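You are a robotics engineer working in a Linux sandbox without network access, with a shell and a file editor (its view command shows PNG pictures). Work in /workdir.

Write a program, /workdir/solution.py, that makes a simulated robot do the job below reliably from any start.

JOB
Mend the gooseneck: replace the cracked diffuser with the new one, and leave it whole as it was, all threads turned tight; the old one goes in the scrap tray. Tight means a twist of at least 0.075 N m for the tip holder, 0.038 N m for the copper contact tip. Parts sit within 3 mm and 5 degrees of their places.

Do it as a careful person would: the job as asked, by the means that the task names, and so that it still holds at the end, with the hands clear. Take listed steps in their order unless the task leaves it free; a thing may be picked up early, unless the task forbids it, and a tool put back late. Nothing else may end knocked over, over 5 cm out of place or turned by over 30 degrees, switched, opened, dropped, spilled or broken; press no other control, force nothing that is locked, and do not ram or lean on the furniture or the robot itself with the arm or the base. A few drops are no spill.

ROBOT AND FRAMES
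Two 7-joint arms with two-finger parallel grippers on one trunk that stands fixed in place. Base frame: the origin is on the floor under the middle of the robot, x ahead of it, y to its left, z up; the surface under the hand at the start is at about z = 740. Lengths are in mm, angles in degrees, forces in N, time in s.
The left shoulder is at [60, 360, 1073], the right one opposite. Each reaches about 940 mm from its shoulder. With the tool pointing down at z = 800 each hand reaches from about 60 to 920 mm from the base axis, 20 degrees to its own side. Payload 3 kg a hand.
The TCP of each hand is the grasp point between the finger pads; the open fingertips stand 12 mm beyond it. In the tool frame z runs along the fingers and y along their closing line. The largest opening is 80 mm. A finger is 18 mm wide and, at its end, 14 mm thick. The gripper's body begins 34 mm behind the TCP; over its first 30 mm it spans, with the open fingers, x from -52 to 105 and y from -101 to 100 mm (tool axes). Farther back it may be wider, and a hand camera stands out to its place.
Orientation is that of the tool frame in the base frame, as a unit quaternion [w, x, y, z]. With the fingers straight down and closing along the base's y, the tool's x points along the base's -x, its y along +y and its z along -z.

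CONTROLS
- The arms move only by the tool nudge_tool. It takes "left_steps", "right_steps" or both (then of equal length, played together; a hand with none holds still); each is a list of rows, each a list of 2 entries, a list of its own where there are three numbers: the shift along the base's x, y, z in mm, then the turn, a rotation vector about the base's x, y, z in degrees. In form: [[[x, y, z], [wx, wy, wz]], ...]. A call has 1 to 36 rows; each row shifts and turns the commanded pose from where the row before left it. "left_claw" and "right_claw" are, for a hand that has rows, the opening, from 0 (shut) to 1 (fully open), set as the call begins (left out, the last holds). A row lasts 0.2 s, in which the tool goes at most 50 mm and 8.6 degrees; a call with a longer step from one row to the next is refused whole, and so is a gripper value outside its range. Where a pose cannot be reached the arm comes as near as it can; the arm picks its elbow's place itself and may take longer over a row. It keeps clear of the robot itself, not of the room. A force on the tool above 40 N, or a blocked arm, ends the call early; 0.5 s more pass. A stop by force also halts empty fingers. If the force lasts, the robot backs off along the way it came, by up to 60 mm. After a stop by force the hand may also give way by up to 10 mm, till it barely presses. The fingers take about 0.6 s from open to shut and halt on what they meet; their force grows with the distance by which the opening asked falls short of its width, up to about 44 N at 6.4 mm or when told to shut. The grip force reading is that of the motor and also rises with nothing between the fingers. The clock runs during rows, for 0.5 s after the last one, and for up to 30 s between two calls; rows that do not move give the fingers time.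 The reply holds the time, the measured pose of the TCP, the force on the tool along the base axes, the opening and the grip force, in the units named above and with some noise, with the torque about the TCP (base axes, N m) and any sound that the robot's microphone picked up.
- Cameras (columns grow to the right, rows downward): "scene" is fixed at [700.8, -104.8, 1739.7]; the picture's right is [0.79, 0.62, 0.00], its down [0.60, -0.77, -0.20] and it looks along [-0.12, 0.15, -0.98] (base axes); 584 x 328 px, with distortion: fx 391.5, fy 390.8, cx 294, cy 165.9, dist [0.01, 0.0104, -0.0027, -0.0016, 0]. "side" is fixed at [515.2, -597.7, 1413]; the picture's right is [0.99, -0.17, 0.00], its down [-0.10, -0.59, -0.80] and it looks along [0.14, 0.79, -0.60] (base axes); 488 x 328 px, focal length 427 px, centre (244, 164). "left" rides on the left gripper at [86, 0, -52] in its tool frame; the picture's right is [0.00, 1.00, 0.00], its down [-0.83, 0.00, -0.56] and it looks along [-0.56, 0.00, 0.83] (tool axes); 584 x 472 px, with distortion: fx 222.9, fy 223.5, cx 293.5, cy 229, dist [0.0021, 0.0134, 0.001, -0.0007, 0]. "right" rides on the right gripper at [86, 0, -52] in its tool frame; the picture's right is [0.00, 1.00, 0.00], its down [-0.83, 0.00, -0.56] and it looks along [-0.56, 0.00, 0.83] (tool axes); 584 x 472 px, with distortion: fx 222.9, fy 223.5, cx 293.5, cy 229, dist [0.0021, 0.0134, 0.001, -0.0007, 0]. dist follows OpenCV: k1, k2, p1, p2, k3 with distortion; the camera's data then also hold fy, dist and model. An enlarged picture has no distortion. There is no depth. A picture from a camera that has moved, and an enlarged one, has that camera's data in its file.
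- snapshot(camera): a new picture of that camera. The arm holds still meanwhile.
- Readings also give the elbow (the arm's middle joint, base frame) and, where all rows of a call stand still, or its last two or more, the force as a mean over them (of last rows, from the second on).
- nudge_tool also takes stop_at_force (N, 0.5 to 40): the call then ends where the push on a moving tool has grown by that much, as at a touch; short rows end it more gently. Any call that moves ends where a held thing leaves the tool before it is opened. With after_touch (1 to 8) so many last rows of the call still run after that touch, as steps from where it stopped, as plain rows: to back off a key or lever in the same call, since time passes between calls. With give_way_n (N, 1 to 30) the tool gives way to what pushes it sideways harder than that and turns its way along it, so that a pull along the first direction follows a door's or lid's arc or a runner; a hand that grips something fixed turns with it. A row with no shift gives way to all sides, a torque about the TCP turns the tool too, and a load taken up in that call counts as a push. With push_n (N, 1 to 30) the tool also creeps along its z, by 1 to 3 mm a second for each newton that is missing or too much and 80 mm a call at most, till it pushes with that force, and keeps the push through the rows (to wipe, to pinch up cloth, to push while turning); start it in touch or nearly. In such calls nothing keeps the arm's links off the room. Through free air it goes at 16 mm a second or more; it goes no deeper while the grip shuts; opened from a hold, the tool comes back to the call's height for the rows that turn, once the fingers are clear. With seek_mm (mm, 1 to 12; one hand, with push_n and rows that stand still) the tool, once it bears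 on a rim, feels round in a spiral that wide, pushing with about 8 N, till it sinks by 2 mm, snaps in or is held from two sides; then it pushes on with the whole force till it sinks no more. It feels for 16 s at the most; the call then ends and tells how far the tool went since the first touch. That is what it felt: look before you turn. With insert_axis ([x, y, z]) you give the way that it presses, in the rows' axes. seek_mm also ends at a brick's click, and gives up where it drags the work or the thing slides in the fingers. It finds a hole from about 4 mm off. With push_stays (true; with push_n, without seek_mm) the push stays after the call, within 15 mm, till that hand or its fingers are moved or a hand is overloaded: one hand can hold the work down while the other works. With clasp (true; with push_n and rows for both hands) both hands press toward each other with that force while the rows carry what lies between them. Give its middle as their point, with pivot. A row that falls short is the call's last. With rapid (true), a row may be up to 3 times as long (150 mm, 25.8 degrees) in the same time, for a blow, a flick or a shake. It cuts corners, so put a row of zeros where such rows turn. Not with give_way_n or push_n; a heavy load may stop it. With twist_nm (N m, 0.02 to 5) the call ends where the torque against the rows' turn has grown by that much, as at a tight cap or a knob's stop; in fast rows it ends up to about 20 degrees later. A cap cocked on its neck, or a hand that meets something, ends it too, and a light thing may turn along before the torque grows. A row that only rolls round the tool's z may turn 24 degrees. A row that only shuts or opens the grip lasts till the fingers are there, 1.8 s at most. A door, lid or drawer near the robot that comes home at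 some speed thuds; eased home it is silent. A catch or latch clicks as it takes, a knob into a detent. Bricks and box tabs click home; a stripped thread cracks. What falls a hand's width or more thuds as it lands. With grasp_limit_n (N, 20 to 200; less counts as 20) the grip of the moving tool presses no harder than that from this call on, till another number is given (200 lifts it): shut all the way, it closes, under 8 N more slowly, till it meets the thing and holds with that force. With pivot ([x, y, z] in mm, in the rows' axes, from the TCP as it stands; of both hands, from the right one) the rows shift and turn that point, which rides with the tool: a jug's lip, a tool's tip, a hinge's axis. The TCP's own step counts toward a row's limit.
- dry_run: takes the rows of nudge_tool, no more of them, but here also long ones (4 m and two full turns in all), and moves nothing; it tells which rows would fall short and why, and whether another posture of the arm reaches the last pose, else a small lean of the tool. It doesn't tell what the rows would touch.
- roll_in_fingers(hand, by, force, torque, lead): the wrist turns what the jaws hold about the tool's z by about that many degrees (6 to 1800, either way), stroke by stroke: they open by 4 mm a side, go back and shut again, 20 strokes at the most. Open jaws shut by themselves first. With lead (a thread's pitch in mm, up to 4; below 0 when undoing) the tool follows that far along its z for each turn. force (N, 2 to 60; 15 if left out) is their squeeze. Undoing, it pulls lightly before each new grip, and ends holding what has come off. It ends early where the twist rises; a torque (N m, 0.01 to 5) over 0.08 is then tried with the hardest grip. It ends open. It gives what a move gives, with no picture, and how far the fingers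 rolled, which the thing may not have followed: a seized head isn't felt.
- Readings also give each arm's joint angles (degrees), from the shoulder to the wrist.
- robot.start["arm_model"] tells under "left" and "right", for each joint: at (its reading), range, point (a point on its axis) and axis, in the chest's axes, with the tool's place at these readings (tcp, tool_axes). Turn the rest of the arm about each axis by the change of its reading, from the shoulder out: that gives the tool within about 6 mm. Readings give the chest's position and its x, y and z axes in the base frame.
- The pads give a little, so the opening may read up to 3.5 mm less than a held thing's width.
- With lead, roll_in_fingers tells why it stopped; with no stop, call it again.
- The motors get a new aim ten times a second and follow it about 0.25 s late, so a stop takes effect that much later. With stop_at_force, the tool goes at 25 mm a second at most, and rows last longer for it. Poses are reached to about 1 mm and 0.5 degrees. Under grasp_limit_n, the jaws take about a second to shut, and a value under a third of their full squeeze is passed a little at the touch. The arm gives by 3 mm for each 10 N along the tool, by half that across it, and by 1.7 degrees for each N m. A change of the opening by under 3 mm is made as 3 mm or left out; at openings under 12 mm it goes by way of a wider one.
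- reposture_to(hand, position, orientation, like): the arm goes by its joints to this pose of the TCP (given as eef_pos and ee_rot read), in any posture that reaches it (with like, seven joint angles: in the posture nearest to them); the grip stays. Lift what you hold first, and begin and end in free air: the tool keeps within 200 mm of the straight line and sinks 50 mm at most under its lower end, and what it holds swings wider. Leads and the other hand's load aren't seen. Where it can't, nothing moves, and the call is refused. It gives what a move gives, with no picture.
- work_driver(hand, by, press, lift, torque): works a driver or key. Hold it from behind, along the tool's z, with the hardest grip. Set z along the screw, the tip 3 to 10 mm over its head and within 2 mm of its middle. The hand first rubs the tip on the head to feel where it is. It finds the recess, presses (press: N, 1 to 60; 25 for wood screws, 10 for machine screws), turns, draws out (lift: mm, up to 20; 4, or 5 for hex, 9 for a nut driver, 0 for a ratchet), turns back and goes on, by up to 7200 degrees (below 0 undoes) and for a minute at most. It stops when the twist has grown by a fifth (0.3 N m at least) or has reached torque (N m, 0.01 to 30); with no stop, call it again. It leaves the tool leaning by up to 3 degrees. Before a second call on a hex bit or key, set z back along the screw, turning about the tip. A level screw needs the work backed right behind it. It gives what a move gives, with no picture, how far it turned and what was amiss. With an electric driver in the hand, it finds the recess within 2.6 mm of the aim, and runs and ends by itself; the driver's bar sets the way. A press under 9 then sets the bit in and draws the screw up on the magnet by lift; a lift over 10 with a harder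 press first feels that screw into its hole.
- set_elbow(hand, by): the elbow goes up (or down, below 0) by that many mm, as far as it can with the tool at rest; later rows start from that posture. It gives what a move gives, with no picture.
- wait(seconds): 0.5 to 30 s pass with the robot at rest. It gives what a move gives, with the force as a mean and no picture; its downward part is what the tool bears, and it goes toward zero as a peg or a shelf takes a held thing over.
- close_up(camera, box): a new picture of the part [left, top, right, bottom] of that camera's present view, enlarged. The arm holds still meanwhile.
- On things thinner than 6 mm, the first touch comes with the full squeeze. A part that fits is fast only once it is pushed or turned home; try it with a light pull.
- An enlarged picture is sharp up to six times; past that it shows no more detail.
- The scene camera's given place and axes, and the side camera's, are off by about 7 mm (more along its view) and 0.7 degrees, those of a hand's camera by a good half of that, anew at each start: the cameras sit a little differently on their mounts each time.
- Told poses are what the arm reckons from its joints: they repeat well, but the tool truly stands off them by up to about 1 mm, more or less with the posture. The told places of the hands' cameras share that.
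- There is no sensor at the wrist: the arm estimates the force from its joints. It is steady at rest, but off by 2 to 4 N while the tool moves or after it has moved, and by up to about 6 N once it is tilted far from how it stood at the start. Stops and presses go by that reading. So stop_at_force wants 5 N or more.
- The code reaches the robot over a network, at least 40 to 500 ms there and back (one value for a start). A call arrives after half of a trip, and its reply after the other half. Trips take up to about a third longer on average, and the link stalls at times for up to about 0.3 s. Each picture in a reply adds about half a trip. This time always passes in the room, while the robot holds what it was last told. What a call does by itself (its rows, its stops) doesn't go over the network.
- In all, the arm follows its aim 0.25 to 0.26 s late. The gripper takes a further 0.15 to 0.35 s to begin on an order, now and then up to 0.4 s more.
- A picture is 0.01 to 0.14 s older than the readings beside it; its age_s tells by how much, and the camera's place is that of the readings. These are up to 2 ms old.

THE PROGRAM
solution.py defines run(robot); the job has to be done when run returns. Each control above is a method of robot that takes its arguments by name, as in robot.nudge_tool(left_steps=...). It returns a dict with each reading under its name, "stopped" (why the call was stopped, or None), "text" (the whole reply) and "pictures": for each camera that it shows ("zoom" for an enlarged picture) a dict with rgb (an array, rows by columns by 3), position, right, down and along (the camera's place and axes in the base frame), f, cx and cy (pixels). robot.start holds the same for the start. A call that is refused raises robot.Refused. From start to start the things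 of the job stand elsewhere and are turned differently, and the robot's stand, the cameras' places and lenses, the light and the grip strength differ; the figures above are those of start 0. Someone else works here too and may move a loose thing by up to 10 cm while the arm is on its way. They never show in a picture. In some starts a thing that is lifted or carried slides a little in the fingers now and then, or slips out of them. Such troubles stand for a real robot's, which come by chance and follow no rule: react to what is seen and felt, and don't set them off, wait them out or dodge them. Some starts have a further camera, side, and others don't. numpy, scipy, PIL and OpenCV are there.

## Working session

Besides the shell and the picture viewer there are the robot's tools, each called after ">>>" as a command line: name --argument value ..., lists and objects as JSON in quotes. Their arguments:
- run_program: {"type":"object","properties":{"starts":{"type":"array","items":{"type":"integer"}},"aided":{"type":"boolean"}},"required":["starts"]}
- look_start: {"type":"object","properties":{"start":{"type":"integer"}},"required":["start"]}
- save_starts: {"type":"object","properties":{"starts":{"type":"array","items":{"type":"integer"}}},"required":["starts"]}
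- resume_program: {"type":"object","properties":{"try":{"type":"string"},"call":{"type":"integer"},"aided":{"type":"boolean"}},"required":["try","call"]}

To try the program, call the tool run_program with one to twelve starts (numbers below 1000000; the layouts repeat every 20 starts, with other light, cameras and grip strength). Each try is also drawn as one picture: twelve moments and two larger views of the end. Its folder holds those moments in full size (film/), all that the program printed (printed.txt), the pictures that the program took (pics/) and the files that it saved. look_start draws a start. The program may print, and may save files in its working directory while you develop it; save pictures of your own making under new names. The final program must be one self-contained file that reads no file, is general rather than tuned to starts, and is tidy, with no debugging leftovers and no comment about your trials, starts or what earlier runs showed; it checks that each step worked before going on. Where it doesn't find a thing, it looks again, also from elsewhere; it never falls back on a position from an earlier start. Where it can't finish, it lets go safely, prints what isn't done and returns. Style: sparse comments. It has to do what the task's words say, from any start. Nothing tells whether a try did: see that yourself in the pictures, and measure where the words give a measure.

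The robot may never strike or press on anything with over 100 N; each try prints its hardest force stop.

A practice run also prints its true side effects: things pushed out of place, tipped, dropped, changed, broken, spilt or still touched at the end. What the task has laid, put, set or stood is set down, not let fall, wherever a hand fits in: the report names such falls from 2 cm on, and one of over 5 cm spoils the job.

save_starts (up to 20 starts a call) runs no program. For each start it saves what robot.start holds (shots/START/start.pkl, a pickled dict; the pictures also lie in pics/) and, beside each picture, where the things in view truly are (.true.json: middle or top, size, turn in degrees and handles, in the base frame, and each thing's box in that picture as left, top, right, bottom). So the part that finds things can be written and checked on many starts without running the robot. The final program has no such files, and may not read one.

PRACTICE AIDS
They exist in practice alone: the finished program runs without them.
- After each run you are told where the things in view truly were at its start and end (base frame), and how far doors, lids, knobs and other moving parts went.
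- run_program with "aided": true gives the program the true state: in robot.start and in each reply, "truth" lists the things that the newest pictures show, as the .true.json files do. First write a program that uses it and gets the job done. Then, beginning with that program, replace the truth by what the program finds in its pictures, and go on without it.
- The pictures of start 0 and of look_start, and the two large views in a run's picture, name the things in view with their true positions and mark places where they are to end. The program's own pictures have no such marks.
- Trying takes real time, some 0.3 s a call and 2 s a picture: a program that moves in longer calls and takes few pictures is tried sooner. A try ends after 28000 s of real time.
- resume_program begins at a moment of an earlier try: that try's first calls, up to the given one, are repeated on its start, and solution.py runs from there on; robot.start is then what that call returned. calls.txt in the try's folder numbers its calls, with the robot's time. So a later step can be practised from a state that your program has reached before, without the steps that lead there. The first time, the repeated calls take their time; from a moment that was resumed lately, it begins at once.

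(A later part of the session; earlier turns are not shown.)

>>> run_program --starts '[50,51,52,53,54,55,56,57,58,59,44,49]' --aided true

```text
start 50: the program ran to its end; ended at 654 s after 277 calls; force stops 0; side effects: tn worn was dropped, not set down; picture: runs/030_start50/film.png
truly, at the start (base frame, mm): new diffuser middle [637.0, -243.0, 752.0], turned 176.0 degrees; copper contact tip middle [660.0, -160.0, 906.0], turned -90.0 degrees; copper gas nozzle middle [660.0, -160.0, 879.0], turned -90.0 degrees; scrap tray inside top [680.0, 110.0, 744.0], turned -90.0 degrees; scrap tray middle [680.0, 110.0, 755.0], turned -90.0 degrees
truly, at the end (base frame, mm): new diffuser middle [660.0, -160.0, 867.0], turned 57.0 degrees; copper gas nozzle middle [660.0, -160.0, 879.0], turned -89.0 degrees; cracked diffuser middle [664.0, 21.0, 749.0], turned -33.0 degrees; scrap tray inside top [680.0, 110.0, 744.0], turned -90.0 degrees
[277] The gooseneck is mended.

start 51: the program ran to its end; ended at 553 s after 221 calls; force stops 0; side effects: none; picture: runs/030_start51/film.png
truly, at the start (base frame, mm): new diffuser middle [754.0, -219.0, 752.0], turned -122.0 degrees; copper contact tip middle [710.0, -10.0, 906.0], turned -90.0 degrees; copper gas nozzle middle [710.0, -10.0, 879.0], turned -90.0 degrees; scrap tray inside top [730.0, 260.0, 744.0], turned -90.0 degrees; scrap tray middle [730.0, 260.0, 755.0], turned -90.0 degrees
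truly, at the end (base frame, mm): new diffuser middle [710.0, -10.0, 867.0], turned -132.0 degrees; copper gas nozzle middle [710.0, -10.0, 879.0], turned -107.0 degrees; cracked diffuser middle [728.0, 259.0, 756.0], turned -90.0 degrees; scrap tray inside top [730.0, 260.0, 744.0], turned -90.0 degrees
[221] The gooseneck is mended.

start 52: the program ran to its end; ended at 735 s after 346 calls; force stops 0; side effects: none; picture: runs/030_start52/film.png
truly, at the start (base frame, mm): new diffuser middle [746.0, -129.0, 752.0], turned -165.0 degrees; copper contact tip middle [660.0, -10.0, 906.0], turned -90.0 degrees; copper gas nozzle middle [660.0, -10.0, 879.0], turned -90.0 degrees; scrap tray inside top [680.0, 260.0, 744.0], turned -90.0 degrees; scrap tray middle [680.0, 260.0, 755.0], turned -90.0 degrees
truly, at the end (base frame, mm): new diffuser middle [660.0, -10.0, 867.0], turned -175.0 degrees; copper contact tip middle [660.0, -10.0, 906.0], turned -31.0 degrees; copper gas nozzle middle [660.0, -10.0, 879.0], turned -9.0 degrees; cracked diffuser middle [679.0, 260.0, 756.0], turned 75.0 degrees; scrap tray inside top [680.0, 261.0, 744.0], turned -90.0 degrees
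[346] The gooseneck is mended.

start 53: the program ran to its end; ended at 1164 s after 526 calls; force stops 0; side effects: none; picture: runs/030_start53/film.png
truly, at the start (base frame, mm): new diffuser middle [498.0, -202.0, 752.0], turned 122.0 degrees; copper contact tip middle [660.0, -60.0, 906.0], turned -90.0 degrees; copper gas nozzle middle [660.0, -60.0, 879.0], turned -90.0 degrees; scrap tray inside top [680.0, 210.0, 744.0], turned -90.0 degrees; scrap tray middle [680.0, 210.0, 755.0], turned -90.0 degrees
truly, at the end (base frame, mm): new diffuser middle [660.0, -60.0, 867.0], turned 121.0 degrees; copper gas nozzle middle [660.0, -60.0, 879.0], turned 50.0 degrees; cracked diffuser middle [677.0, 210.0, 756.0], turned 180.0 degrees; scrap tray inside top [680.0, 210.0, 744.0], turned -90.0 degrees
[526] The gooseneck is mended.

start 54: the program ran to its end; ended at 790 s after 381 calls; force stops 0; side effects: none; picture: runs/030_start54/film.png
truly, at the start (base frame, mm): new diffuser middle [768.0, -255.0, 752.0], turned -155.0 degrees; copper gas nozzle middle [710.0, -110.0, 879.0], turned -90.0 degrees; scrap tray inside top [730.0, 160.0, 744.0], turned -90.0 degrees; scrap tray middle [730.0, 160.0, 755.0], turned -90.0 degrees
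truly, at the end (base frame, mm): new diffuser middle [710.0, -110.0, 867.0], turned -145.0 degrees; copper gas nozzle middle [710.0, -110.0, 879.0], turned 111.0 degrees; cracked diffuser middle [728.0, 159.0, 756.0], turned -68.0 degrees; scrap tray inside top [730.0, 160.0, 744.0], turned -90.0 degrees
[381] The gooseneck is mended.

start 55: the program ran to its end; ended at 872 s after 382 calls; force stops 0; side effects: none; picture: runs/030_start55/film.png
truly, at the start (base frame, mm): new diffuser middle [714.0, -184.0, 752.0], turned -167.0 degrees; copper contact tip middle [710.0, -110.0, 906.0], turned -90.0 degrees; copper gas nozzle middle [710.0, -110.0, 879.0], turned -90.0 degrees; scrap tray inside top [730.0, 160.0, 744.0], turned -90.0 degrees
truly, at the end (base frame, mm): new diffuser middle [710.0, -110.0, 867.0], turned -79.0 degrees; copper gas nozzle middle [711.0, -110.0, 879.0], turned -59.0 degrees; cracked diffuser middle [730.0, 159.0, 756.0], turned -69.0 degrees; scrap tray inside top [730.0, 160.0, 744.0], turned -90.0 degrees
[382] The gooseneck is mended.

start 56: the program ran to its end; ended at 1708 s after 920 calls; force stops 0; side effects: none; picture: runs/030_start56/film.png
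truly, at the start (base frame, mm): new diffuser middle [804.0, -94.0, 752.0], turned -153.0 degrees; copper contact tip middle [660.0, -60.0, 906.0], turned -90.0 degrees; copper gas nozzle middle [660.0, -60.0, 879.0], turned -90.0 degrees; scrap tray inside top [680.0, 210.0, 744.0], turned -90.0 degrees; scrap tray middle [680.0, 210.0, 755.0], turned -90.0 degrees
truly, at the end (base frame, mm): new diffuser middle [660.0, -59.0, 867.0], turned -158.0 degrees; copper contact tip middle [660.0, -60.0, 906.0], turned 71.0 degrees; copper gas nozzle middle [660.0, -59.0, 879.0], turned 45.0 degrees; cracked diffuser middle [681.0, 212.0, 753.0], turned 180.0 degrees; scrap tray inside top [680.0, 210.0, 744.0], turned -90.0 degrees
[188] the new diffuser is not to be made out in the fingers
[600] the tip holder is not to be had straight in the fingers
[920] The gooseneck is mended.

start 57: the program ran to its end; ended at 2105 s after 1793 calls; force stops 0; side effects: none; picture: runs/030_start57/film.png
truly, at the start (base frame, mm): new diffuser middle [614.0, -52.0, 752.0], turned 121.0 degrees; copper contact tip middle [660.0, 40.0, 906.0], turned -90.0 degrees; copper gas nozzle middle [660.0, 40.0, 879.0], turned -90.0 degrees; scrap tray inside top [680.0, 310.0, 744.0], turned -90.0 degrees
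truly, at the end (base frame, mm): new diffuser middle [660.0, 40.0, 867.0], turned 26.0 degrees; copper gas nozzle middle [660.0, 40.0, 879.0], turned -31.0 degrees; cracked diffuser middle [678.0, 312.0, 753.0], turned 0.0 degrees; scrap tray inside top [680.0, 310.0, 744.0], turned -90.0 degrees
[112] the hand does not get into the tray
[205] no hand can get at the cracked diffuser
[218] no hand can get at the cracked diffuser
[231] no hand can get at the cracked diffuser
[452] no hand can get at the cracked diffuser
[791] no hand can get at the cracked diffuser
[1011] no hand can get at the cracked diffuser
[1234] no hand can get at the cracked diffuser
[1793] Not done: put the cracked diffuser in the scrap tray.

start 58: the program ran to its end; ended at 814 s after 388 calls; force stops 0; side effects: none; picture: runs/030_start58/film.png
truly, at the start (base frame, mm): new diffuser middle [745.0, -296.0, 752.0], turned 92.0 degrees; copper contact tip middle [660.0, -60.0, 906.0], turned -90.0 degrees; copper gas nozzle middle [660.0, -60.0, 879.0], turned -90.0 degrees; scrap tray inside top [680.0, 210.0, 744.0], turned -90.0 degrees; scrap tray middle [680.0, 210.0, 755.0], turned -90.0 degrees
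truly, at the end (base frame, mm): new diffuser middle [660.0, -60.0, 867.0], turned 161.0 degrees; copper contact tip middle [660.0, -60.0, 906.0], turned 0.0 degrees; copper gas nozzle middle [660.0, -59.0, 879.0], turned -174.0 degrees; cracked diffuser middle [678.0, 210.0, 756.0], turned -91.0 degrees; scrap tray inside top [680.0, 210.0, 744.0], turned -90.0 degrees
[388] The gooseneck is mended.

start 59: the program ran to its end; ended at 861 s after 536 calls; force stops 0; side effects: tn worn was dropped, not set down; picture: runs/030_start59/film.png
truly, at the start (base frame, mm): new diffuser middle [505.0, -207.0, 752.0], turned -76.0 degrees; copper contact tip middle [660.0, 40.0, 906.0], turned -90.0 degrees; copper gas nozzle middle [660.0, 40.0, 879.0], turned -90.0 degrees; scrap tray inside top [680.0, 310.0, 744.0], turned -90.0 degrees
truly, at the end (base frame, mm): new diffuser middle [660.0, 40.0, 867.0], turned -96.0 degrees; copper gas nozzle middle [660.0, 40.0, 879.0], turned 52.0 degrees; cracked diffuser middle [667.0, 30.0, 757.0], turned -135.0 degrees; scrap tray inside top [680.0, 310.0, 744.0], turned -90.0 degrees
[180] no hand can get at the cracked diffuser
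[319] no hand can get at the cracked diffuser
[536] The gooseneck is mended.

start 44: the program ran to its end; ended at 895 s after 406 calls; force stops 0; side effects: none; picture: runs/030_start44/film.png
truly, at the start (base frame, mm): new diffuser middle [801.0, -158.0, 752.0], turned -151.0 degrees; copper contact tip middle [660.0, -60.0, 906.0], turned -90.0 degrees; copper gas nozzle middle [660.0, -60.0, 879.0], turned -90.0 degrees; scrap tray inside top [680.0, 210.0, 744.0], turned -90.0 degrees
truly, at the end (base frame, mm): new diffuser middle [660.0, -60.0, 867.0], turned -139.0 degrees; copper gas nozzle middle [660.0, -60.0, 879.0], turned 42.0 degrees; cracked diffuser middle [680.0, 211.0, 756.0], turned -90.0 degrees; scrap tray inside top [680.0, 210.0, 744.0], turned -90.0 degrees
[406] The gooseneck is mended.

start 49: the program ran to its end; ended at 595 s after 279 calls; force stops 0; side effects: none; picture: runs/030_start49/film.png
truly, at the start (base frame, mm): new diffuser middle [531.0, -268.0, 752.0], turned 61.0 degrees; copper contact tip middle [660.0, -60.0, 906.0], turned -90.0 degrees; copper gas nozzle middle [660.0, -60.0, 879.0], turned -90.0 degrees; scrap tray inside top [680.0, 210.0, 744.0], turned -90.0 degrees; scrap tray middle [680.0, 210.0, 755.0], turned -90.0 degrees
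truly, at the end (base frame, mm): new diffuser middle [660.0, -60.0, 867.0], turned 84.0 degrees; copper gas nozzle middle [660.0, -60.0, 879.0], turned -90.0 degrees; cracked diffuser middle [678.0, 210.0, 756.0], turned -90.0 degrees; scrap tray inside top [680.0, 210.0, 744.0], turned -90.0 degrees
[279] The gooseneck is mended.
```

```bash
cd /workdir && dev/ev.sh 030 | grep -v 'is mended' | cut -c1-170 | awk '/sweep/{if(++n>4)next} /==/{n=0} {print}'; grep -v ' OK .*\[\] $' /tmp/m1.txt
```

```text
== 030_start44
   75 ** right hand out of reach, approached as far as the arm can: row 1
   73 slip tip holder real -> found 79 0.87 [-66  59   8] tilt 97
   140 slip new diffuser [ 168.69 -151.3    74.6 ] -> found 144 0.94 [ 167 -150   12] tilt 0
   161 slip new diffuser [ 168.79 -150.8    48.4 ] -> found 165 0.93 [ 168 -150   12] tilt 0
   199 sweep righttipholder((-36.7),([597.2,-14.8,756.6]),0,15,54,([-83.1,34.4,0.]))
   217 slip tip holder [-147.61   79.7    80.2 ] -> found 221 0.90 [-153   92    8] tilt 96
   238 slip tip holder [-150.11   81.8    77.  ] -> found 242 0.88 [-152   94    8] tilt 96
   342 slip nozzle [ -76.01 -200.    161.1 ] -> found 344 0.90 [ -44 -235   13] tilt 90
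== 030_start49
   140 slip new diffuser [-129.1  -208.64  153.  ] -> found 144 0.90 [-126 -210   12] tilt 0
   162 slip new diffuser [-110.3  -183.14  191.5 ] -> found 166 0.94 [ -87 -141   12] tilt 0
== 030_start50
   73 slip tip holder [-101.22  -52.25  209.  ] -> found 77 0.95 [-113  -58    9] tilt 0
   95 slip cracked diffuser [ 18.98 116.45 222.7 ] -> found 99 0.77 [  4 180   9] tilt 90
   128 slip new diffuser [-22.72 -83.45 113.  ] -> found 132 0.88 [-20 -84  12] tilt 0
   149 slip new diffuser [-19.72 -84.05  74.1 ] -> found 153 0.89 [-19 -85  12] tilt 0
   196 slip tip holder [-101.42  -51.25  208.5 ] -> found 200 0.95 [-95 -49   9] tilt 0
== 030_start51
   181 slip nozzle [-125.36 -175.04  271.4 ] -> found 183 0.86 [-126 -176   42] tilt 0
== 030_start52
   91 slip cracked diffuser [ -0.35  -1.08 191.2 ] -> found 95 0.77 [-24 107  17] tilt 90
   100 sweep leftcrackeddiffuser((-13.8),([665.0,98.9,771.1]),-90,0,0,([-96.,0.,0.]))
   183 slip tip holder [-110.35  -36.48  209.2 ] -> found 187 0.94 [-101  -36    9] tilt 0
   243 slip nozzle [ -75.65 -201.38  161.4 ] -> found 245 0.82 [   7 -209   13] tilt 90
   289 slip nozzle [ -75.45 -199.18   92.4 ] -> found 293 0.83 [-109 -197   13] tilt 90
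== 030_start53
   53 slip nozzle [-15.03 -78.83 286.7 ] -> found 55 0.82 [  -1 -161   13] tilt 90
   73 slip tip holder [-17.03 -43.13 209.1 ] -> found 77 0.95 [-19 -53   9] tilt 0
   94 slip cracked diffuser [ 19.07 115.57 222.5 ] -> found 140 0.84 [ 39 186  12] tilt 0
   157 slip cracked diffuser [ 38.07 186.57 114.3 ] -> found 324 0.72 [ 40 185  12] tilt 0
   330 sweep rightcrackeddiffuser((62.0),([599.2,-267.9,757.9]),120,-40,0,([11.8,28.6,0.]))
   376 ** right hand out of reach, approached as far as the arm can: row 1
   386 slip new diffuser [-161.23 -142.03  113.6 ] -> found 390 0.92 [-160 -142   12] tilt 0
   408 ** right hand out of reach, approached as far as the arm can: row 1
   409 ** right hand out of reach, approached as far as the arm can: row 1
   429 ** right hand out of reach, approached as far as the arm can: row 1
== 030_start54
   116 slip cracked diffuser [-168.66   74.69  191.8 ] -> found 120 0.88 [-161   82   12] tilt 0
   162 slip new diffuser [  58.24 -145.11   48.8 ] -> found 166 0.93 [  58 -145   12] tilt 0
   220 slip tip holder [-175.56  -50.61  121.5 ] -> found 224 0.93 [-172  -50    9] tilt 0
   239 slip tip holder [-123.96  -36.11  208.2 ] -> found 243 0.95 [-116  -34    9] tilt 0
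   299 slip nozzle real -> found 302 0.92 [ -94 -249   13] tilt 90
   316 slip nozzle real -> found 319 0.92 [ -97 -254   13] tilt 90
== 030_start55
   49 slip nozzle [-16.87 -37.21 286.8 ] -> found 51 0.90 [ -47 -112   42] tilt 0
   67 slip tip holder [  4.23 -15.41 209.2 ] -> found 71 0.85 [ 15 -67   8] tilt 98
   132 sweep rightnewdiffuser((22.1),([695.9,-170.4,762.4]),30,0,0,([36.7,-88.6,0.]))
   153 slip new diffuser [  38.63 -132.81  192.  ] -> found 157 0.91 [  34 -112   12] tilt 0
   193 sweep righttipholder((-39.0),([729.4,-186.3,756.3]),150,15,49,([34.4,-83.1,0.]))
   214 slip tip holder [  54.43 -160.01  120.7 ] -> found 218 0.85 [  45 -154    8] tilt 98
   320 slip nozzle [ -47.57 -111.41  161.  ] -> found 322 0.89 [   4 -160   13] tilt 90
== 030_start56
   71 slip tip holder [  2.45  -4.94 209.1 ] -> found 77 0.87 [ 61 -85   8] tilt 98
   94 slip cracked diffuser [  8.45  38.26 202.2 ] -> found 98 0.90 [ 34 175   9] tilt 90
   141 slip new diffuser [144.85 -34.04  74.5 ] -> found 145 0.90 [145 -31  12] tilt 0
   165 slip new diffuser [144.75 -30.84 114.  ] -> found 169 0.90 [145 -30  12] tilt 0
   186 the new diffuser is not to be made out in the fingers
   254 slip tip holder real -> found 257 0.81 [ 56 -87   8] tilt 98
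   298 slip tip holder real -> found 301 0.83 [  93 -133    8] tilt 97
   316 slip tip holder [  84.85 -129.54  192.9 ] -> found 320 0.85 [  92 -134    8] tilt 96
   599 the tip holder is not to be had straight in the fingers
   773 slip tip holder real -> found 776 0.82 [  67 -108    8] tilt 98
   857 slip nozzle real -> found 859 0.84 [ -54 -230   13] tilt 90
== 030_start57
   48 slip nozzle [  0.22  -0.06 201.5 ] -> found 52 0.92 [  0   0 152] tilt 1
   86 slip tip holder [-90.48 -26.36 209.2 ] -> found 90 0.93 [-98 -27   9] tilt 0
   109 the hand does not get into the tray
   138 ** left hand out of reach, approached as far as the arm can: row 1
   139 ** left hand out of reach, approached as far as the arm can: row 1
   144 ** left hand out of reach, approached as far as the arm can: row 1
   145 ** left hand out of reach, approached as far as the arm can: row 1
   146 ** left hand out of reach, approached as far as the arm can: row 1
   147 ** left hand out of reach, approached as far as the arm can: row 1
   149 ** left hand out of reach, approached as far as the arm can: row 1
   141 slip cracked diffuser [-160.08  -76.36  199.  ] -> found 150 0.85 [-156 -102    9] tilt 90
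   153 ** left hand out of reach, approached as far as the arm can: row 1
   159 ** left hand out of reach, approached as far as the arm can: row 1
   168 ** left hand out of reach, approached as far as the arm can: row 1
   169 ** left hand out of reach, approached as far as the arm can: row 1
   174 ** left hand out of reach, approached as far as the arm can: row 1
   175 ** left hand out of reach, approached as far as the arm can: row 1
   176 ** left hand out of reach, approached as far as the arm can: row 1
   177 ** left hand out of reach, approached as far as the arm can: row 1
   179 ** left hand out of reach, approached as far as the arm can: row 1
   192 ** left hand out of reach, approached as far as the arm can: row 1
   171 slip cracked diffuser [-131.98  -57.56  201.1 ] -> found 193 0.78 [-32  57  17] tilt 90
   197 ** left hand out of reach, approached as far as the arm can: row 1
   200 ** left hand out of reach, approached as far as the arm can: row 1
   203 ** left hand out of reach, approached as far as the arm can: row 1
   204 no hand can get at the cracked diffuser
   206 ** left hand out of reach, approached as far as the arm can: row 1
   207 ** left hand out of reach, approached as far as the arm can: row 1
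   208 ** left hand out of reach, approached as far as the arm can: row 1
   209 ** left hand out of reach, approached as far as the arm can: row 1
   210 ** left hand out of reach, approached as far as the arm can: row 1
   213 ** left hand out of reach, approached as far as the arm can: row 1
   216 ** left hand out of reach, approached as far as the arm can: row 1
   219 ** left hand out of reach, approached as far as the arm can: row 1
   220 ** left hand out of reach, approached as far as the arm can: row 1
   221 ** left hand out of reach, approached as far as the arm can: row 1
   222 ** left hand out of reach, approached as far as the arm can: row 1
   223 ** left hand out of reach, approached as far as the arm can: row 1
   226 ** left hand out of reach, approached as far as the arm can: row 1
   229 ** left hand out of reach, approached as far as the arm can: row 1
   232 ** left hand out of reach, approached as far as the arm can: row 1
   233 ** left hand out of reach, approached as far as the arm can: row 1
   234 ** left hand out of reach, approached as far as the arm can: row 1
   235 ** left hand out of reach, approached as far as the arm can: row 1
   236 ** left hand out of reach, approached as far as the arm can: row 1
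   240 ** left hand out of reach, approached as far as the arm can: row 1
   253 ** left hand out of reach, approached as far as the arm can: row 1
   266 ** left hand out of reach, approached as far as the arm can: row 1
   274 ** left hand out of reach, approached as far as the arm can: row 1
   283 ** left hand out of reach, approached as far as the arm can: row 1
   295 ** left hand out of reach, approached as far as the arm can: row 1
   307 ** left hand out of reach, approached as far as the arm can: row 1
   337 ** left hand out of reach, approached as far as the arm can: row 1
   341 ** left hand out of reach, approached as far as the arm can: row 1
   344 ** left hand out of reach, approached as far as the arm can: row 1
   347 ** left hand out of reach, approached as far as the arm can: row 1
   351 ** left hand out of reach, approached as far as the arm can: row 1
   364 ** left hand out of reach, approached as far as the arm can: row 1
   375 ** left hand out of reach, approached as far as the arm can: row 1
   384 ** left hand out of reach, approached as far as the arm can: row 1
   393 ** left hand out of reach, approached as far as the arm can: row 1
   405 ** left hand out of reach, approached as far as the arm can: row 1
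   417 ** left hand out of reach, approached as far as the arm can: row 1
   446 ** left hand out of reach, approached as far as the arm can: row 1
   450 ** left hand out of reach, approached as far as the arm can: row 1
   453 ** left hand out of reach, approached as far as the arm can: row 1
   454 ** left hand out of reach, approached as far as the arm can: row 1
   455 ** left hand out of reach, approached as far as the arm can: row 1
   456 ** left hand out of reach, approached as far as the arm can: row 1
   457 ** left hand out of reach, approached as far as the arm can: row 1
   461 ** left hand out of reach, approached as far as the arm can: row 1
   474 ** left hand out of reach, approached as far as the arm can: row 1
   487 ** left hand out of reach, approached as far as the arm can: row 1
   494 ** left hand out of reach, approached as far as the arm can: row 1
   504 ** left hand out of reach, approached as far as the arm can: row 1
   517 ** left hand out of reach, approached as far as the arm can: row 1
   530 ** left hand out of reach, approached as far as the arm can: row 1
   560 ** left hand out of reach, approached as far as the arm can: row 1
   564 ** left hand out of reach, approached as far as the arm can: row 1
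   567 sweep leftcrackeddiffuser((92.5),([633.4,132.5,772.8]),0,32,0,([-21.4,-51.7,0.]))
   568 ** left hand out of reach, approached as far as the arm can: row 1
   575 ** left hand out of reach, approached as far as the arm can: row 1
   576 ** left hand out of reach, approached as far as the arm can: row 1
   580 ** left hand out of reach, approached as far as the arm can: row 1
   593 ** left hand out of reach, approached as far as the arm can: row 1
   605 ** left hand out of reach, approached as far as the arm can: row 1
   612 ** left hand out of reach, approached as far as the arm can: row 1
   621 ** left hand out of reach, approached as far as the arm can: row 1
   634 ** left hand out of reach, approached as far as the arm can: row 1
   647 ** left hand out of reach, approached as far as the arm can: row 1
   676 ** left hand out of reach, approached as far as the arm can: row 1
   680 ** left hand out of reach, approached as far as the arm can: row 1
   683 ** left hand out of reach, approached as far as the arm can: row 1
   686 ** left hand out of reach, approached as far as the arm can: row 1
   690 ** left hand out of reach, approached as far as the arm can: row 1
   702 ** left hand out of reach, approached as far as the arm can: row 1
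   715 ** left hand out of reach, approached as far as the arm can: row 1
   724 ** left hand out of reach, approached as far as the arm can: row 1
   734 ** left hand out of reach, approached as far as the arm can: row 1
   746 ** left hand out of reach, approached as far as the arm can: row 1
   757 ** left hand out of reach, approached as far as the arm can: row 1
   785 ** left hand out of reach, approached as far as the arm can: row 1
   789 ** left hand out of reach, approached as far as the arm can: row 1
   792 ** left hand out of reach, approached as far as the arm can: row 1
   793 ** left hand out of reach, approached as far as the arm can: row 1
   794 ** left hand out of reach, approached as far as the arm can: row 1
   795 ** left hand out of reach, approached as far as the arm can: row 1
   796 ** left hand out of reach, approached as far as the arm can: row 1
   800 ** left hand out of reach, approached as far as the arm can: row 1
   813 ** left hand out of reach, approached as far as the arm can: row 1
   825 ** left hand out of reach, approached as far as the arm can: row 1
   832 ** left hand out of reach, approached as far as the arm can: row 1
   842 ** left hand out of reach, approached as far as the arm can: row 1
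   855 ** left hand out of reach, approached as far as the arm can: row 1
   868 ** left hand out of reach, approached as far as the arm can: row 1
   897 ** left hand out of reach, approached as far as the arm can: row 1
   901 ** left hand out of reach, approached as far as the arm can: row 1
   904 ** left hand out of reach, approached as far as the arm can: row 1
   907 ** left hand out of reach, approached as far as the arm can: row 1
   911 ** left hand out of reach, approached as far as the arm can: row 1
   924 ** left hand out of reach, approached as far as the arm can: row 1
   937 ** left hand out of reach, approached as far as the arm can: row 1
   944 ** left hand out of reach, approached as far as the arm can: row 1
   954 ** left hand out of reach, approached as far as the arm can: row 1
   966 ** left hand out of reach, approached as far as the arm can: row 1
   979 ** left hand out of reach, approached as far as the arm can: row 1
   1005 ** left hand out of reach, approached as far as the arm can: row 1
   1009 ** left hand out of reach, approached as far as the arm can: row 1
   1012 ** left hand out of reach, approached as far as the arm can: row 1
   1013 ** left hand out of reach, approached as far as the arm can: row 1
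   1014 ** left hand out of reach, approached as far as the arm can: row 1
   1015 ** left hand out of reach, approached as far as the arm can: row 1
   1016 ** left hand out of reach, approached as far as the arm can: row 1
   1020 ** left hand out of reach, approached as far as the arm can: row 1
   1033 ** left hand out of reach, approached as far as the arm can: row 1
   1045 ** left hand out of reach, approached as far as the arm can: row 1
   1053 ** left hand out of reach, approached as far as the arm can: row 1
   1062 ** left hand out of reach, approached as far as the arm can: row 1
   1075 ** left hand out of reach, approached as far as the arm can: row 1
   1088 ** left hand out of reach, approached as far as the arm can: row 1
   1116 ** left hand out of reach, approached as far as the arm can: row 1
   1120 ** left hand out of reach, approached as far as the arm can: row 1
   1123 ** left hand out of reach, approached as far as the arm can: row 1
   1126 ** left hand out of reach, approached as far as the arm can: row 1
   1130 ** left hand out of reach, approached as far as the arm can: row 1
   1142 ** left hand out of reach, approached as far as the arm can: row 1
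   1154 ** left hand out of reach, approached as far as the arm can: row 1
   1161 ** left hand out of reach, approached as far as the arm can: row 1
   1173 ** left hand out of reach, approached as far as the arm can: row 1
   1186 ** left hand out of reach, approached as far as the arm can: row 1
   1199 ** left hand out of reach, approached as far as the arm can: row 1
   1228 ** left hand out of reach, approached as far as the arm can: row 1
   1232 ** left hand out of reach, approached as far as the arm can: row 1
   1235 ** left hand out of reach, approached as far as the arm can: row 1
   1236 ** left hand out of reach, approached as far as the arm can: row 1
   1237 ** left hand out of reach, approached as far as the arm can: row 1
   1238 ** left hand out of reach, approached as far as the arm can: row 1
   1239 ** left hand out of reach, approached as far as the arm can: row 1
   1336 ** left hand out of reach, approached as far as the arm can: row 1
   1337 ** left hand out of reach, approached as far as the arm can: row 1
   1338 ** left hand out of reach, approached as far as the arm can: row 1
   1339 ** left hand out of reach, approached as far as the arm can: row 1
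   1333 slip nozzle [ -76.68 -275.36  120.5 ] -> found 1341 0.88 [ -29 -272   13] tilt 90
   1357 ** left hand out of reach, approached as far as the arm can: row 1
   1358 ** left hand out of reach, approached as far as the arm can: row 1
   1359 ** left hand out of reach, approached as far as the arm can: row 1
   1360 ** left hand out of reach, approached as far as the arm can: row 1
   1355 slip nozzle real -> found 1362 0.89 [ -62 -347   13] tilt 90
   1422 ** left hand out of reach, approached as far as the arm can: row 1
   1425 ** left hand out of reach, approached as far as the arm can: row 1
   1429 ** left hand out of reach, approached as far as the arm can: row 1
   1440 ** left hand out of reach, approached as far as the arm can: row 1
   1452 ** left hand out of reach, approached as far as the arm can: row 1
   1459 ** left hand out of reach, approached as far as the arm can: row 1
   1469 ** left hand out of reach, approached as far as the arm can: row 1
   1481 ** left hand out of reach, approached as far as the arm can: row 1
   1493 ** left hand out of reach, approached as far as the arm can: row 1
   1522 ** left hand out of reach, approached as far as the arm can: row 1
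   1526 ** left hand out of reach, approached as far as the arm can: row 1
   1529 ** left hand out of reach, approached as far as the arm can: row 1
   1533 ** left hand out of reach, approached as far as the arm can: row 1
   1545 ** left hand out of reach, approached as far as the arm can: row 1
   1556 ** left hand out of reach, approached as far as the arm can: row 1
   1562 ** left hand out of reach, approached as far as the arm can: row 1
   1570 ** left hand out of reach, approached as far as the arm can: row 1
   1583 ** left hand out of reach, approached as far as the arm can: row 1
   1595 ** left hand out of reach, approached as far as the arm can: row 1
   1624 ** left hand out of reach, approached as far as the arm can: row 1
   1628 ** left hand out of reach, approached as far as the arm can: row 1
   1631 sweep leftcrackeddiffuser((73.9),([620.3,66.6,772.5]),0,32,0,([0.,31.,0.]))
   1632 ** left hand out of reach, approached as far as the arm can: row 1
   1639 ** left hand out of reach, approached as far as the arm can: row 1
   1640 ** left hand out of reach, approached as far as the arm can: row 1
   1644 ** left hand out of reach, approached as far as the arm can: row 1
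   1655 ** left hand out of reach, approached as far as the arm can: row 1
   1666 ** left hand out of reach, approached as far as the arm can: row 1
   1675 ** left hand out of reach, approached as far as the arm can: row 1
   1683 ** left hand out of reach, approached as far as the arm can: row 1
   1693 ** left hand out of reach, approached as far as the arm can: row 1
   1704 ** left hand out of reach, approached as far as the arm can: row 1
   1730 ** left hand out of reach, approached as far as the arm can: row 1
   1734 ** left hand out of reach, approached as far as the arm can: row 1
   1737 sweep leftcrackeddiffuser((16.7),([659.5,132.8,771.3]),-90,15,0,([-96.,0.,0.]))
   1738 ** left hand out of reach, approached as far as the arm can: row 1
   1745 ** left hand out of reach, approached as far as the arm can: row 1
   1746 ** left hand out of reach, approached as far as the arm can: row 1
   1750 ** left hand out of reach, approached as far as the arm can: row 1
   1754 ** left hand out of reach, approached as far as the arm can: row 1
   1757 sweep leftcrackeddiffuser((-40.1),([596.0,119.8,756.4]),0,15,34,([-63.6,63.6,0.]))
   1758 ** left hand out of reach, approached as far as the arm can: row 1
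   1765 ** left hand out of reach, approached as far as the arm can: row 1
   1766 ** left hand out of reach, approached as far as the arm can: row 1
   1793 Not done: put the cracked diffuser in the scrap tray.
== 030_start58
   53 slip nozzle [-20.5  -39.79 286.7 ] -> found 55 0.88 [  87 -142   13] tilt 90
   73 slip tip holder [-43.6  -52.79 208.7 ] -> found 77 0.94 [-47 -59   9] tilt 0
   120 slip new diffuser [  84.3  -237.19  151.8 ] -> found 124 0.79 [ 107 -246    9] tilt 90
   169 slip new diffuser [ -74.   -180.39   36.8 ] -> found 173 0.83 [ -75 -175    9] tilt 90
   185 ** right hand out of reach, approached as far as the arm can: row 1
   243 slip tip holder [-46.9  -58.39 165.6 ] -> found 247 0.95 [-48 -59   9] tilt 0
== 030_start59
   65 slip nozzle [ -0.27  -0.26 183.3 ] -> found 69 0.92 [  1   0 152] tilt 0
   83 slip nozzle [  7.53 -72.96 286.3 ] -> found 85 0.89 [  34 -193   13] tilt 90
   109 slip tip holder [ -99.87 -125.36  196.7 ] -> found 113 0.94 [ -99 -127    9] tilt 0
   131 slip cracked diffuser [  0.33  -0.76 170.3 ] -> found 149 0.84 [  8 -10  17] tilt 90
   179 no hand can get at the cracked diffuser
11 FAIL 381 drops 3 sweeps 0 ['Not done: put the cracked diffuser in the scrap tray; see that the cracked diffuser is still in the tray.', 'no hand can get at the cracked diffuser'] {'nozzle': (array([  0.,   0., 837.]), array([0., 0., 1.])), 'tip ho
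15 FAIL 261 drops 4 sweeps 2 ['Not done: push the nozzle home; see that the cracked diffuser is still in the tray.', 'no hand can get at the nozzle'] {'nozzle': (array([ 31.48,  58.  , 753.45]), array([ 0.94, -0.34,  0.  ])), 'tip holder': (array([  
18 FAIL 227 drops 2 sweeps 1 ['Not done: push the nozzle home; see that the cracked diffuser is still in the tray.', 'no hand can get at the nozzle'] {'nozzle': (array([ 47.22, 103.35, 753.45]), array([ 0.08, -1.  ,  0.  ])), 'tip holder': (array([  
21 FAIL 160 drops 3 sweeps 0 ['Not done: fit the new diffuser; screw the tip holder tight; tighten the contact tip; push the nozzle home; see that the cracked diffuser is still in the tray.', 'no hand can get at the new diffuser'] {'nozzle': (array([
22 OK 447 drops 4 sweeps 0 ['Not done: put the cracked diffuser in the scrap tray.', 'no hand can get at the cracked diffuser'] 
23 FAIL 2886 drops 4 sweeps 0 ['Not done: screw the tip holder tight; tighten the contact tip; push the nozzle home; see that the cracked diffuser is still in the tray.', 'the tip holder is not to be had straight in the fingers'] {'nozzle': (array([ 
```

```bash
cd /workdir; ls; wc -l src/*.py; ls runs | tail -20; cat dev/build.sh dev/lg.sh dev/ev.sh
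```

```text
dev
old
pics
runs
shots
solution.py
src
start0
   73 src/a_geom.py
  229 src/b_sight.py
   68 src/c_plan.py
   85 src/d_bench.py
  176 src/e_hand.py
  761 src/f_job.py
 1392 total
026_start45
026_start46
026_start47
026_start48
026_start49
027_start49
028_start48
029_start48
030_start44
030_start49
030_start50
030_start51
030_start52
030_start53
030_start54
030_start55
030_start56
030_start57
030_start58
030_start59
#!/bin/bash
cd /workdir; cat src/[a-f]_*.py dev/spy2.py "$@" > solution.py; python -c "import ast;ast.parse(open('solution.py').read())"; python -m pyflakes solution.py 2>/dev/null | grep -v redefin
#!/bin/bash
# usage: lg.sh run from to  : compact log between call numbers
awk -v a=$2 -v b=$3 '{ if (match($0,/^  [0-9]+ /)) n=$1+0; if (n>=a && n<=b) print }' /workdir/runs/$1/log.txt | grep -v -e ' dry every' -e '^      fit@' | sed -e 's/np.float64//g; s/array//g; s/nudg //; s/the commanded pose is now the measured one//; s/  */ /g; s/\([0-9]\.[0-9][0-9]\)[0-9]*/\1/g; s/tint \[[^]]*\]//; s/stopped in row/row/; s/(right hand)//; s/(left hand)//' | cut -c1-${4:-170}
#!/bin/bash
# usage: ev.sh RUNPREFIX : drops, landing places and troubles
for d in /workdir/runs/$1*; do echo "== $(basename $d)"; python - $d <<'P'
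import re,sys,numpy as np
n=0; post=None; want=None; last=None
for l in open(sys.argv[1]+'/log.txt'):
    m=re.match(r'  (\d+) ',l)
    if m: n=int(m[1])
    m=re.match(r'\s+CAL right \[(.*?)\]',l)
    if m: post=np.array(m[1].split(),float)+[0,0,740]
    if 'leant' in l or 'limit at 40' in l or 'out of reach' in l: print('  ',n,'**',re.sub(r'.* g\d+ ','',l.strip())[:110])
    if l.startswith('@@'): em=re.search(r'\[.*\]',l)[0]
    if l.startswith('!!!'):
        if 'slipped' in l: want=(n,l[8:].split(' slipped')[0],locals().pop('em','real'))
        elif l!=last: print('  ',n,l[4:110].strip())
        last=l
    m=re.match(r'\s+REC (.*?) True ([\d.]+).*TRUE \[(.*?)\] tilt (\d+)',l)
    if m and want and m[1]==want[1]: print('  ',want[0],'slip',want[1],want[2],'-> found',n,m[2],(np.array(m[3].split(','),float)-post).round().astype(int),'tilt',m[4]); want=None
    if 'WAY' in l and not l.strip().endswith('None') and '[0., 0., 0.]' not in l: print('  ',n,'sweep',re.sub(r'np.float64|array|\s+|(?<=\.\d)\d+','',l[9:])[:120])
if want: print('  ',want,'never found')
P
done
```

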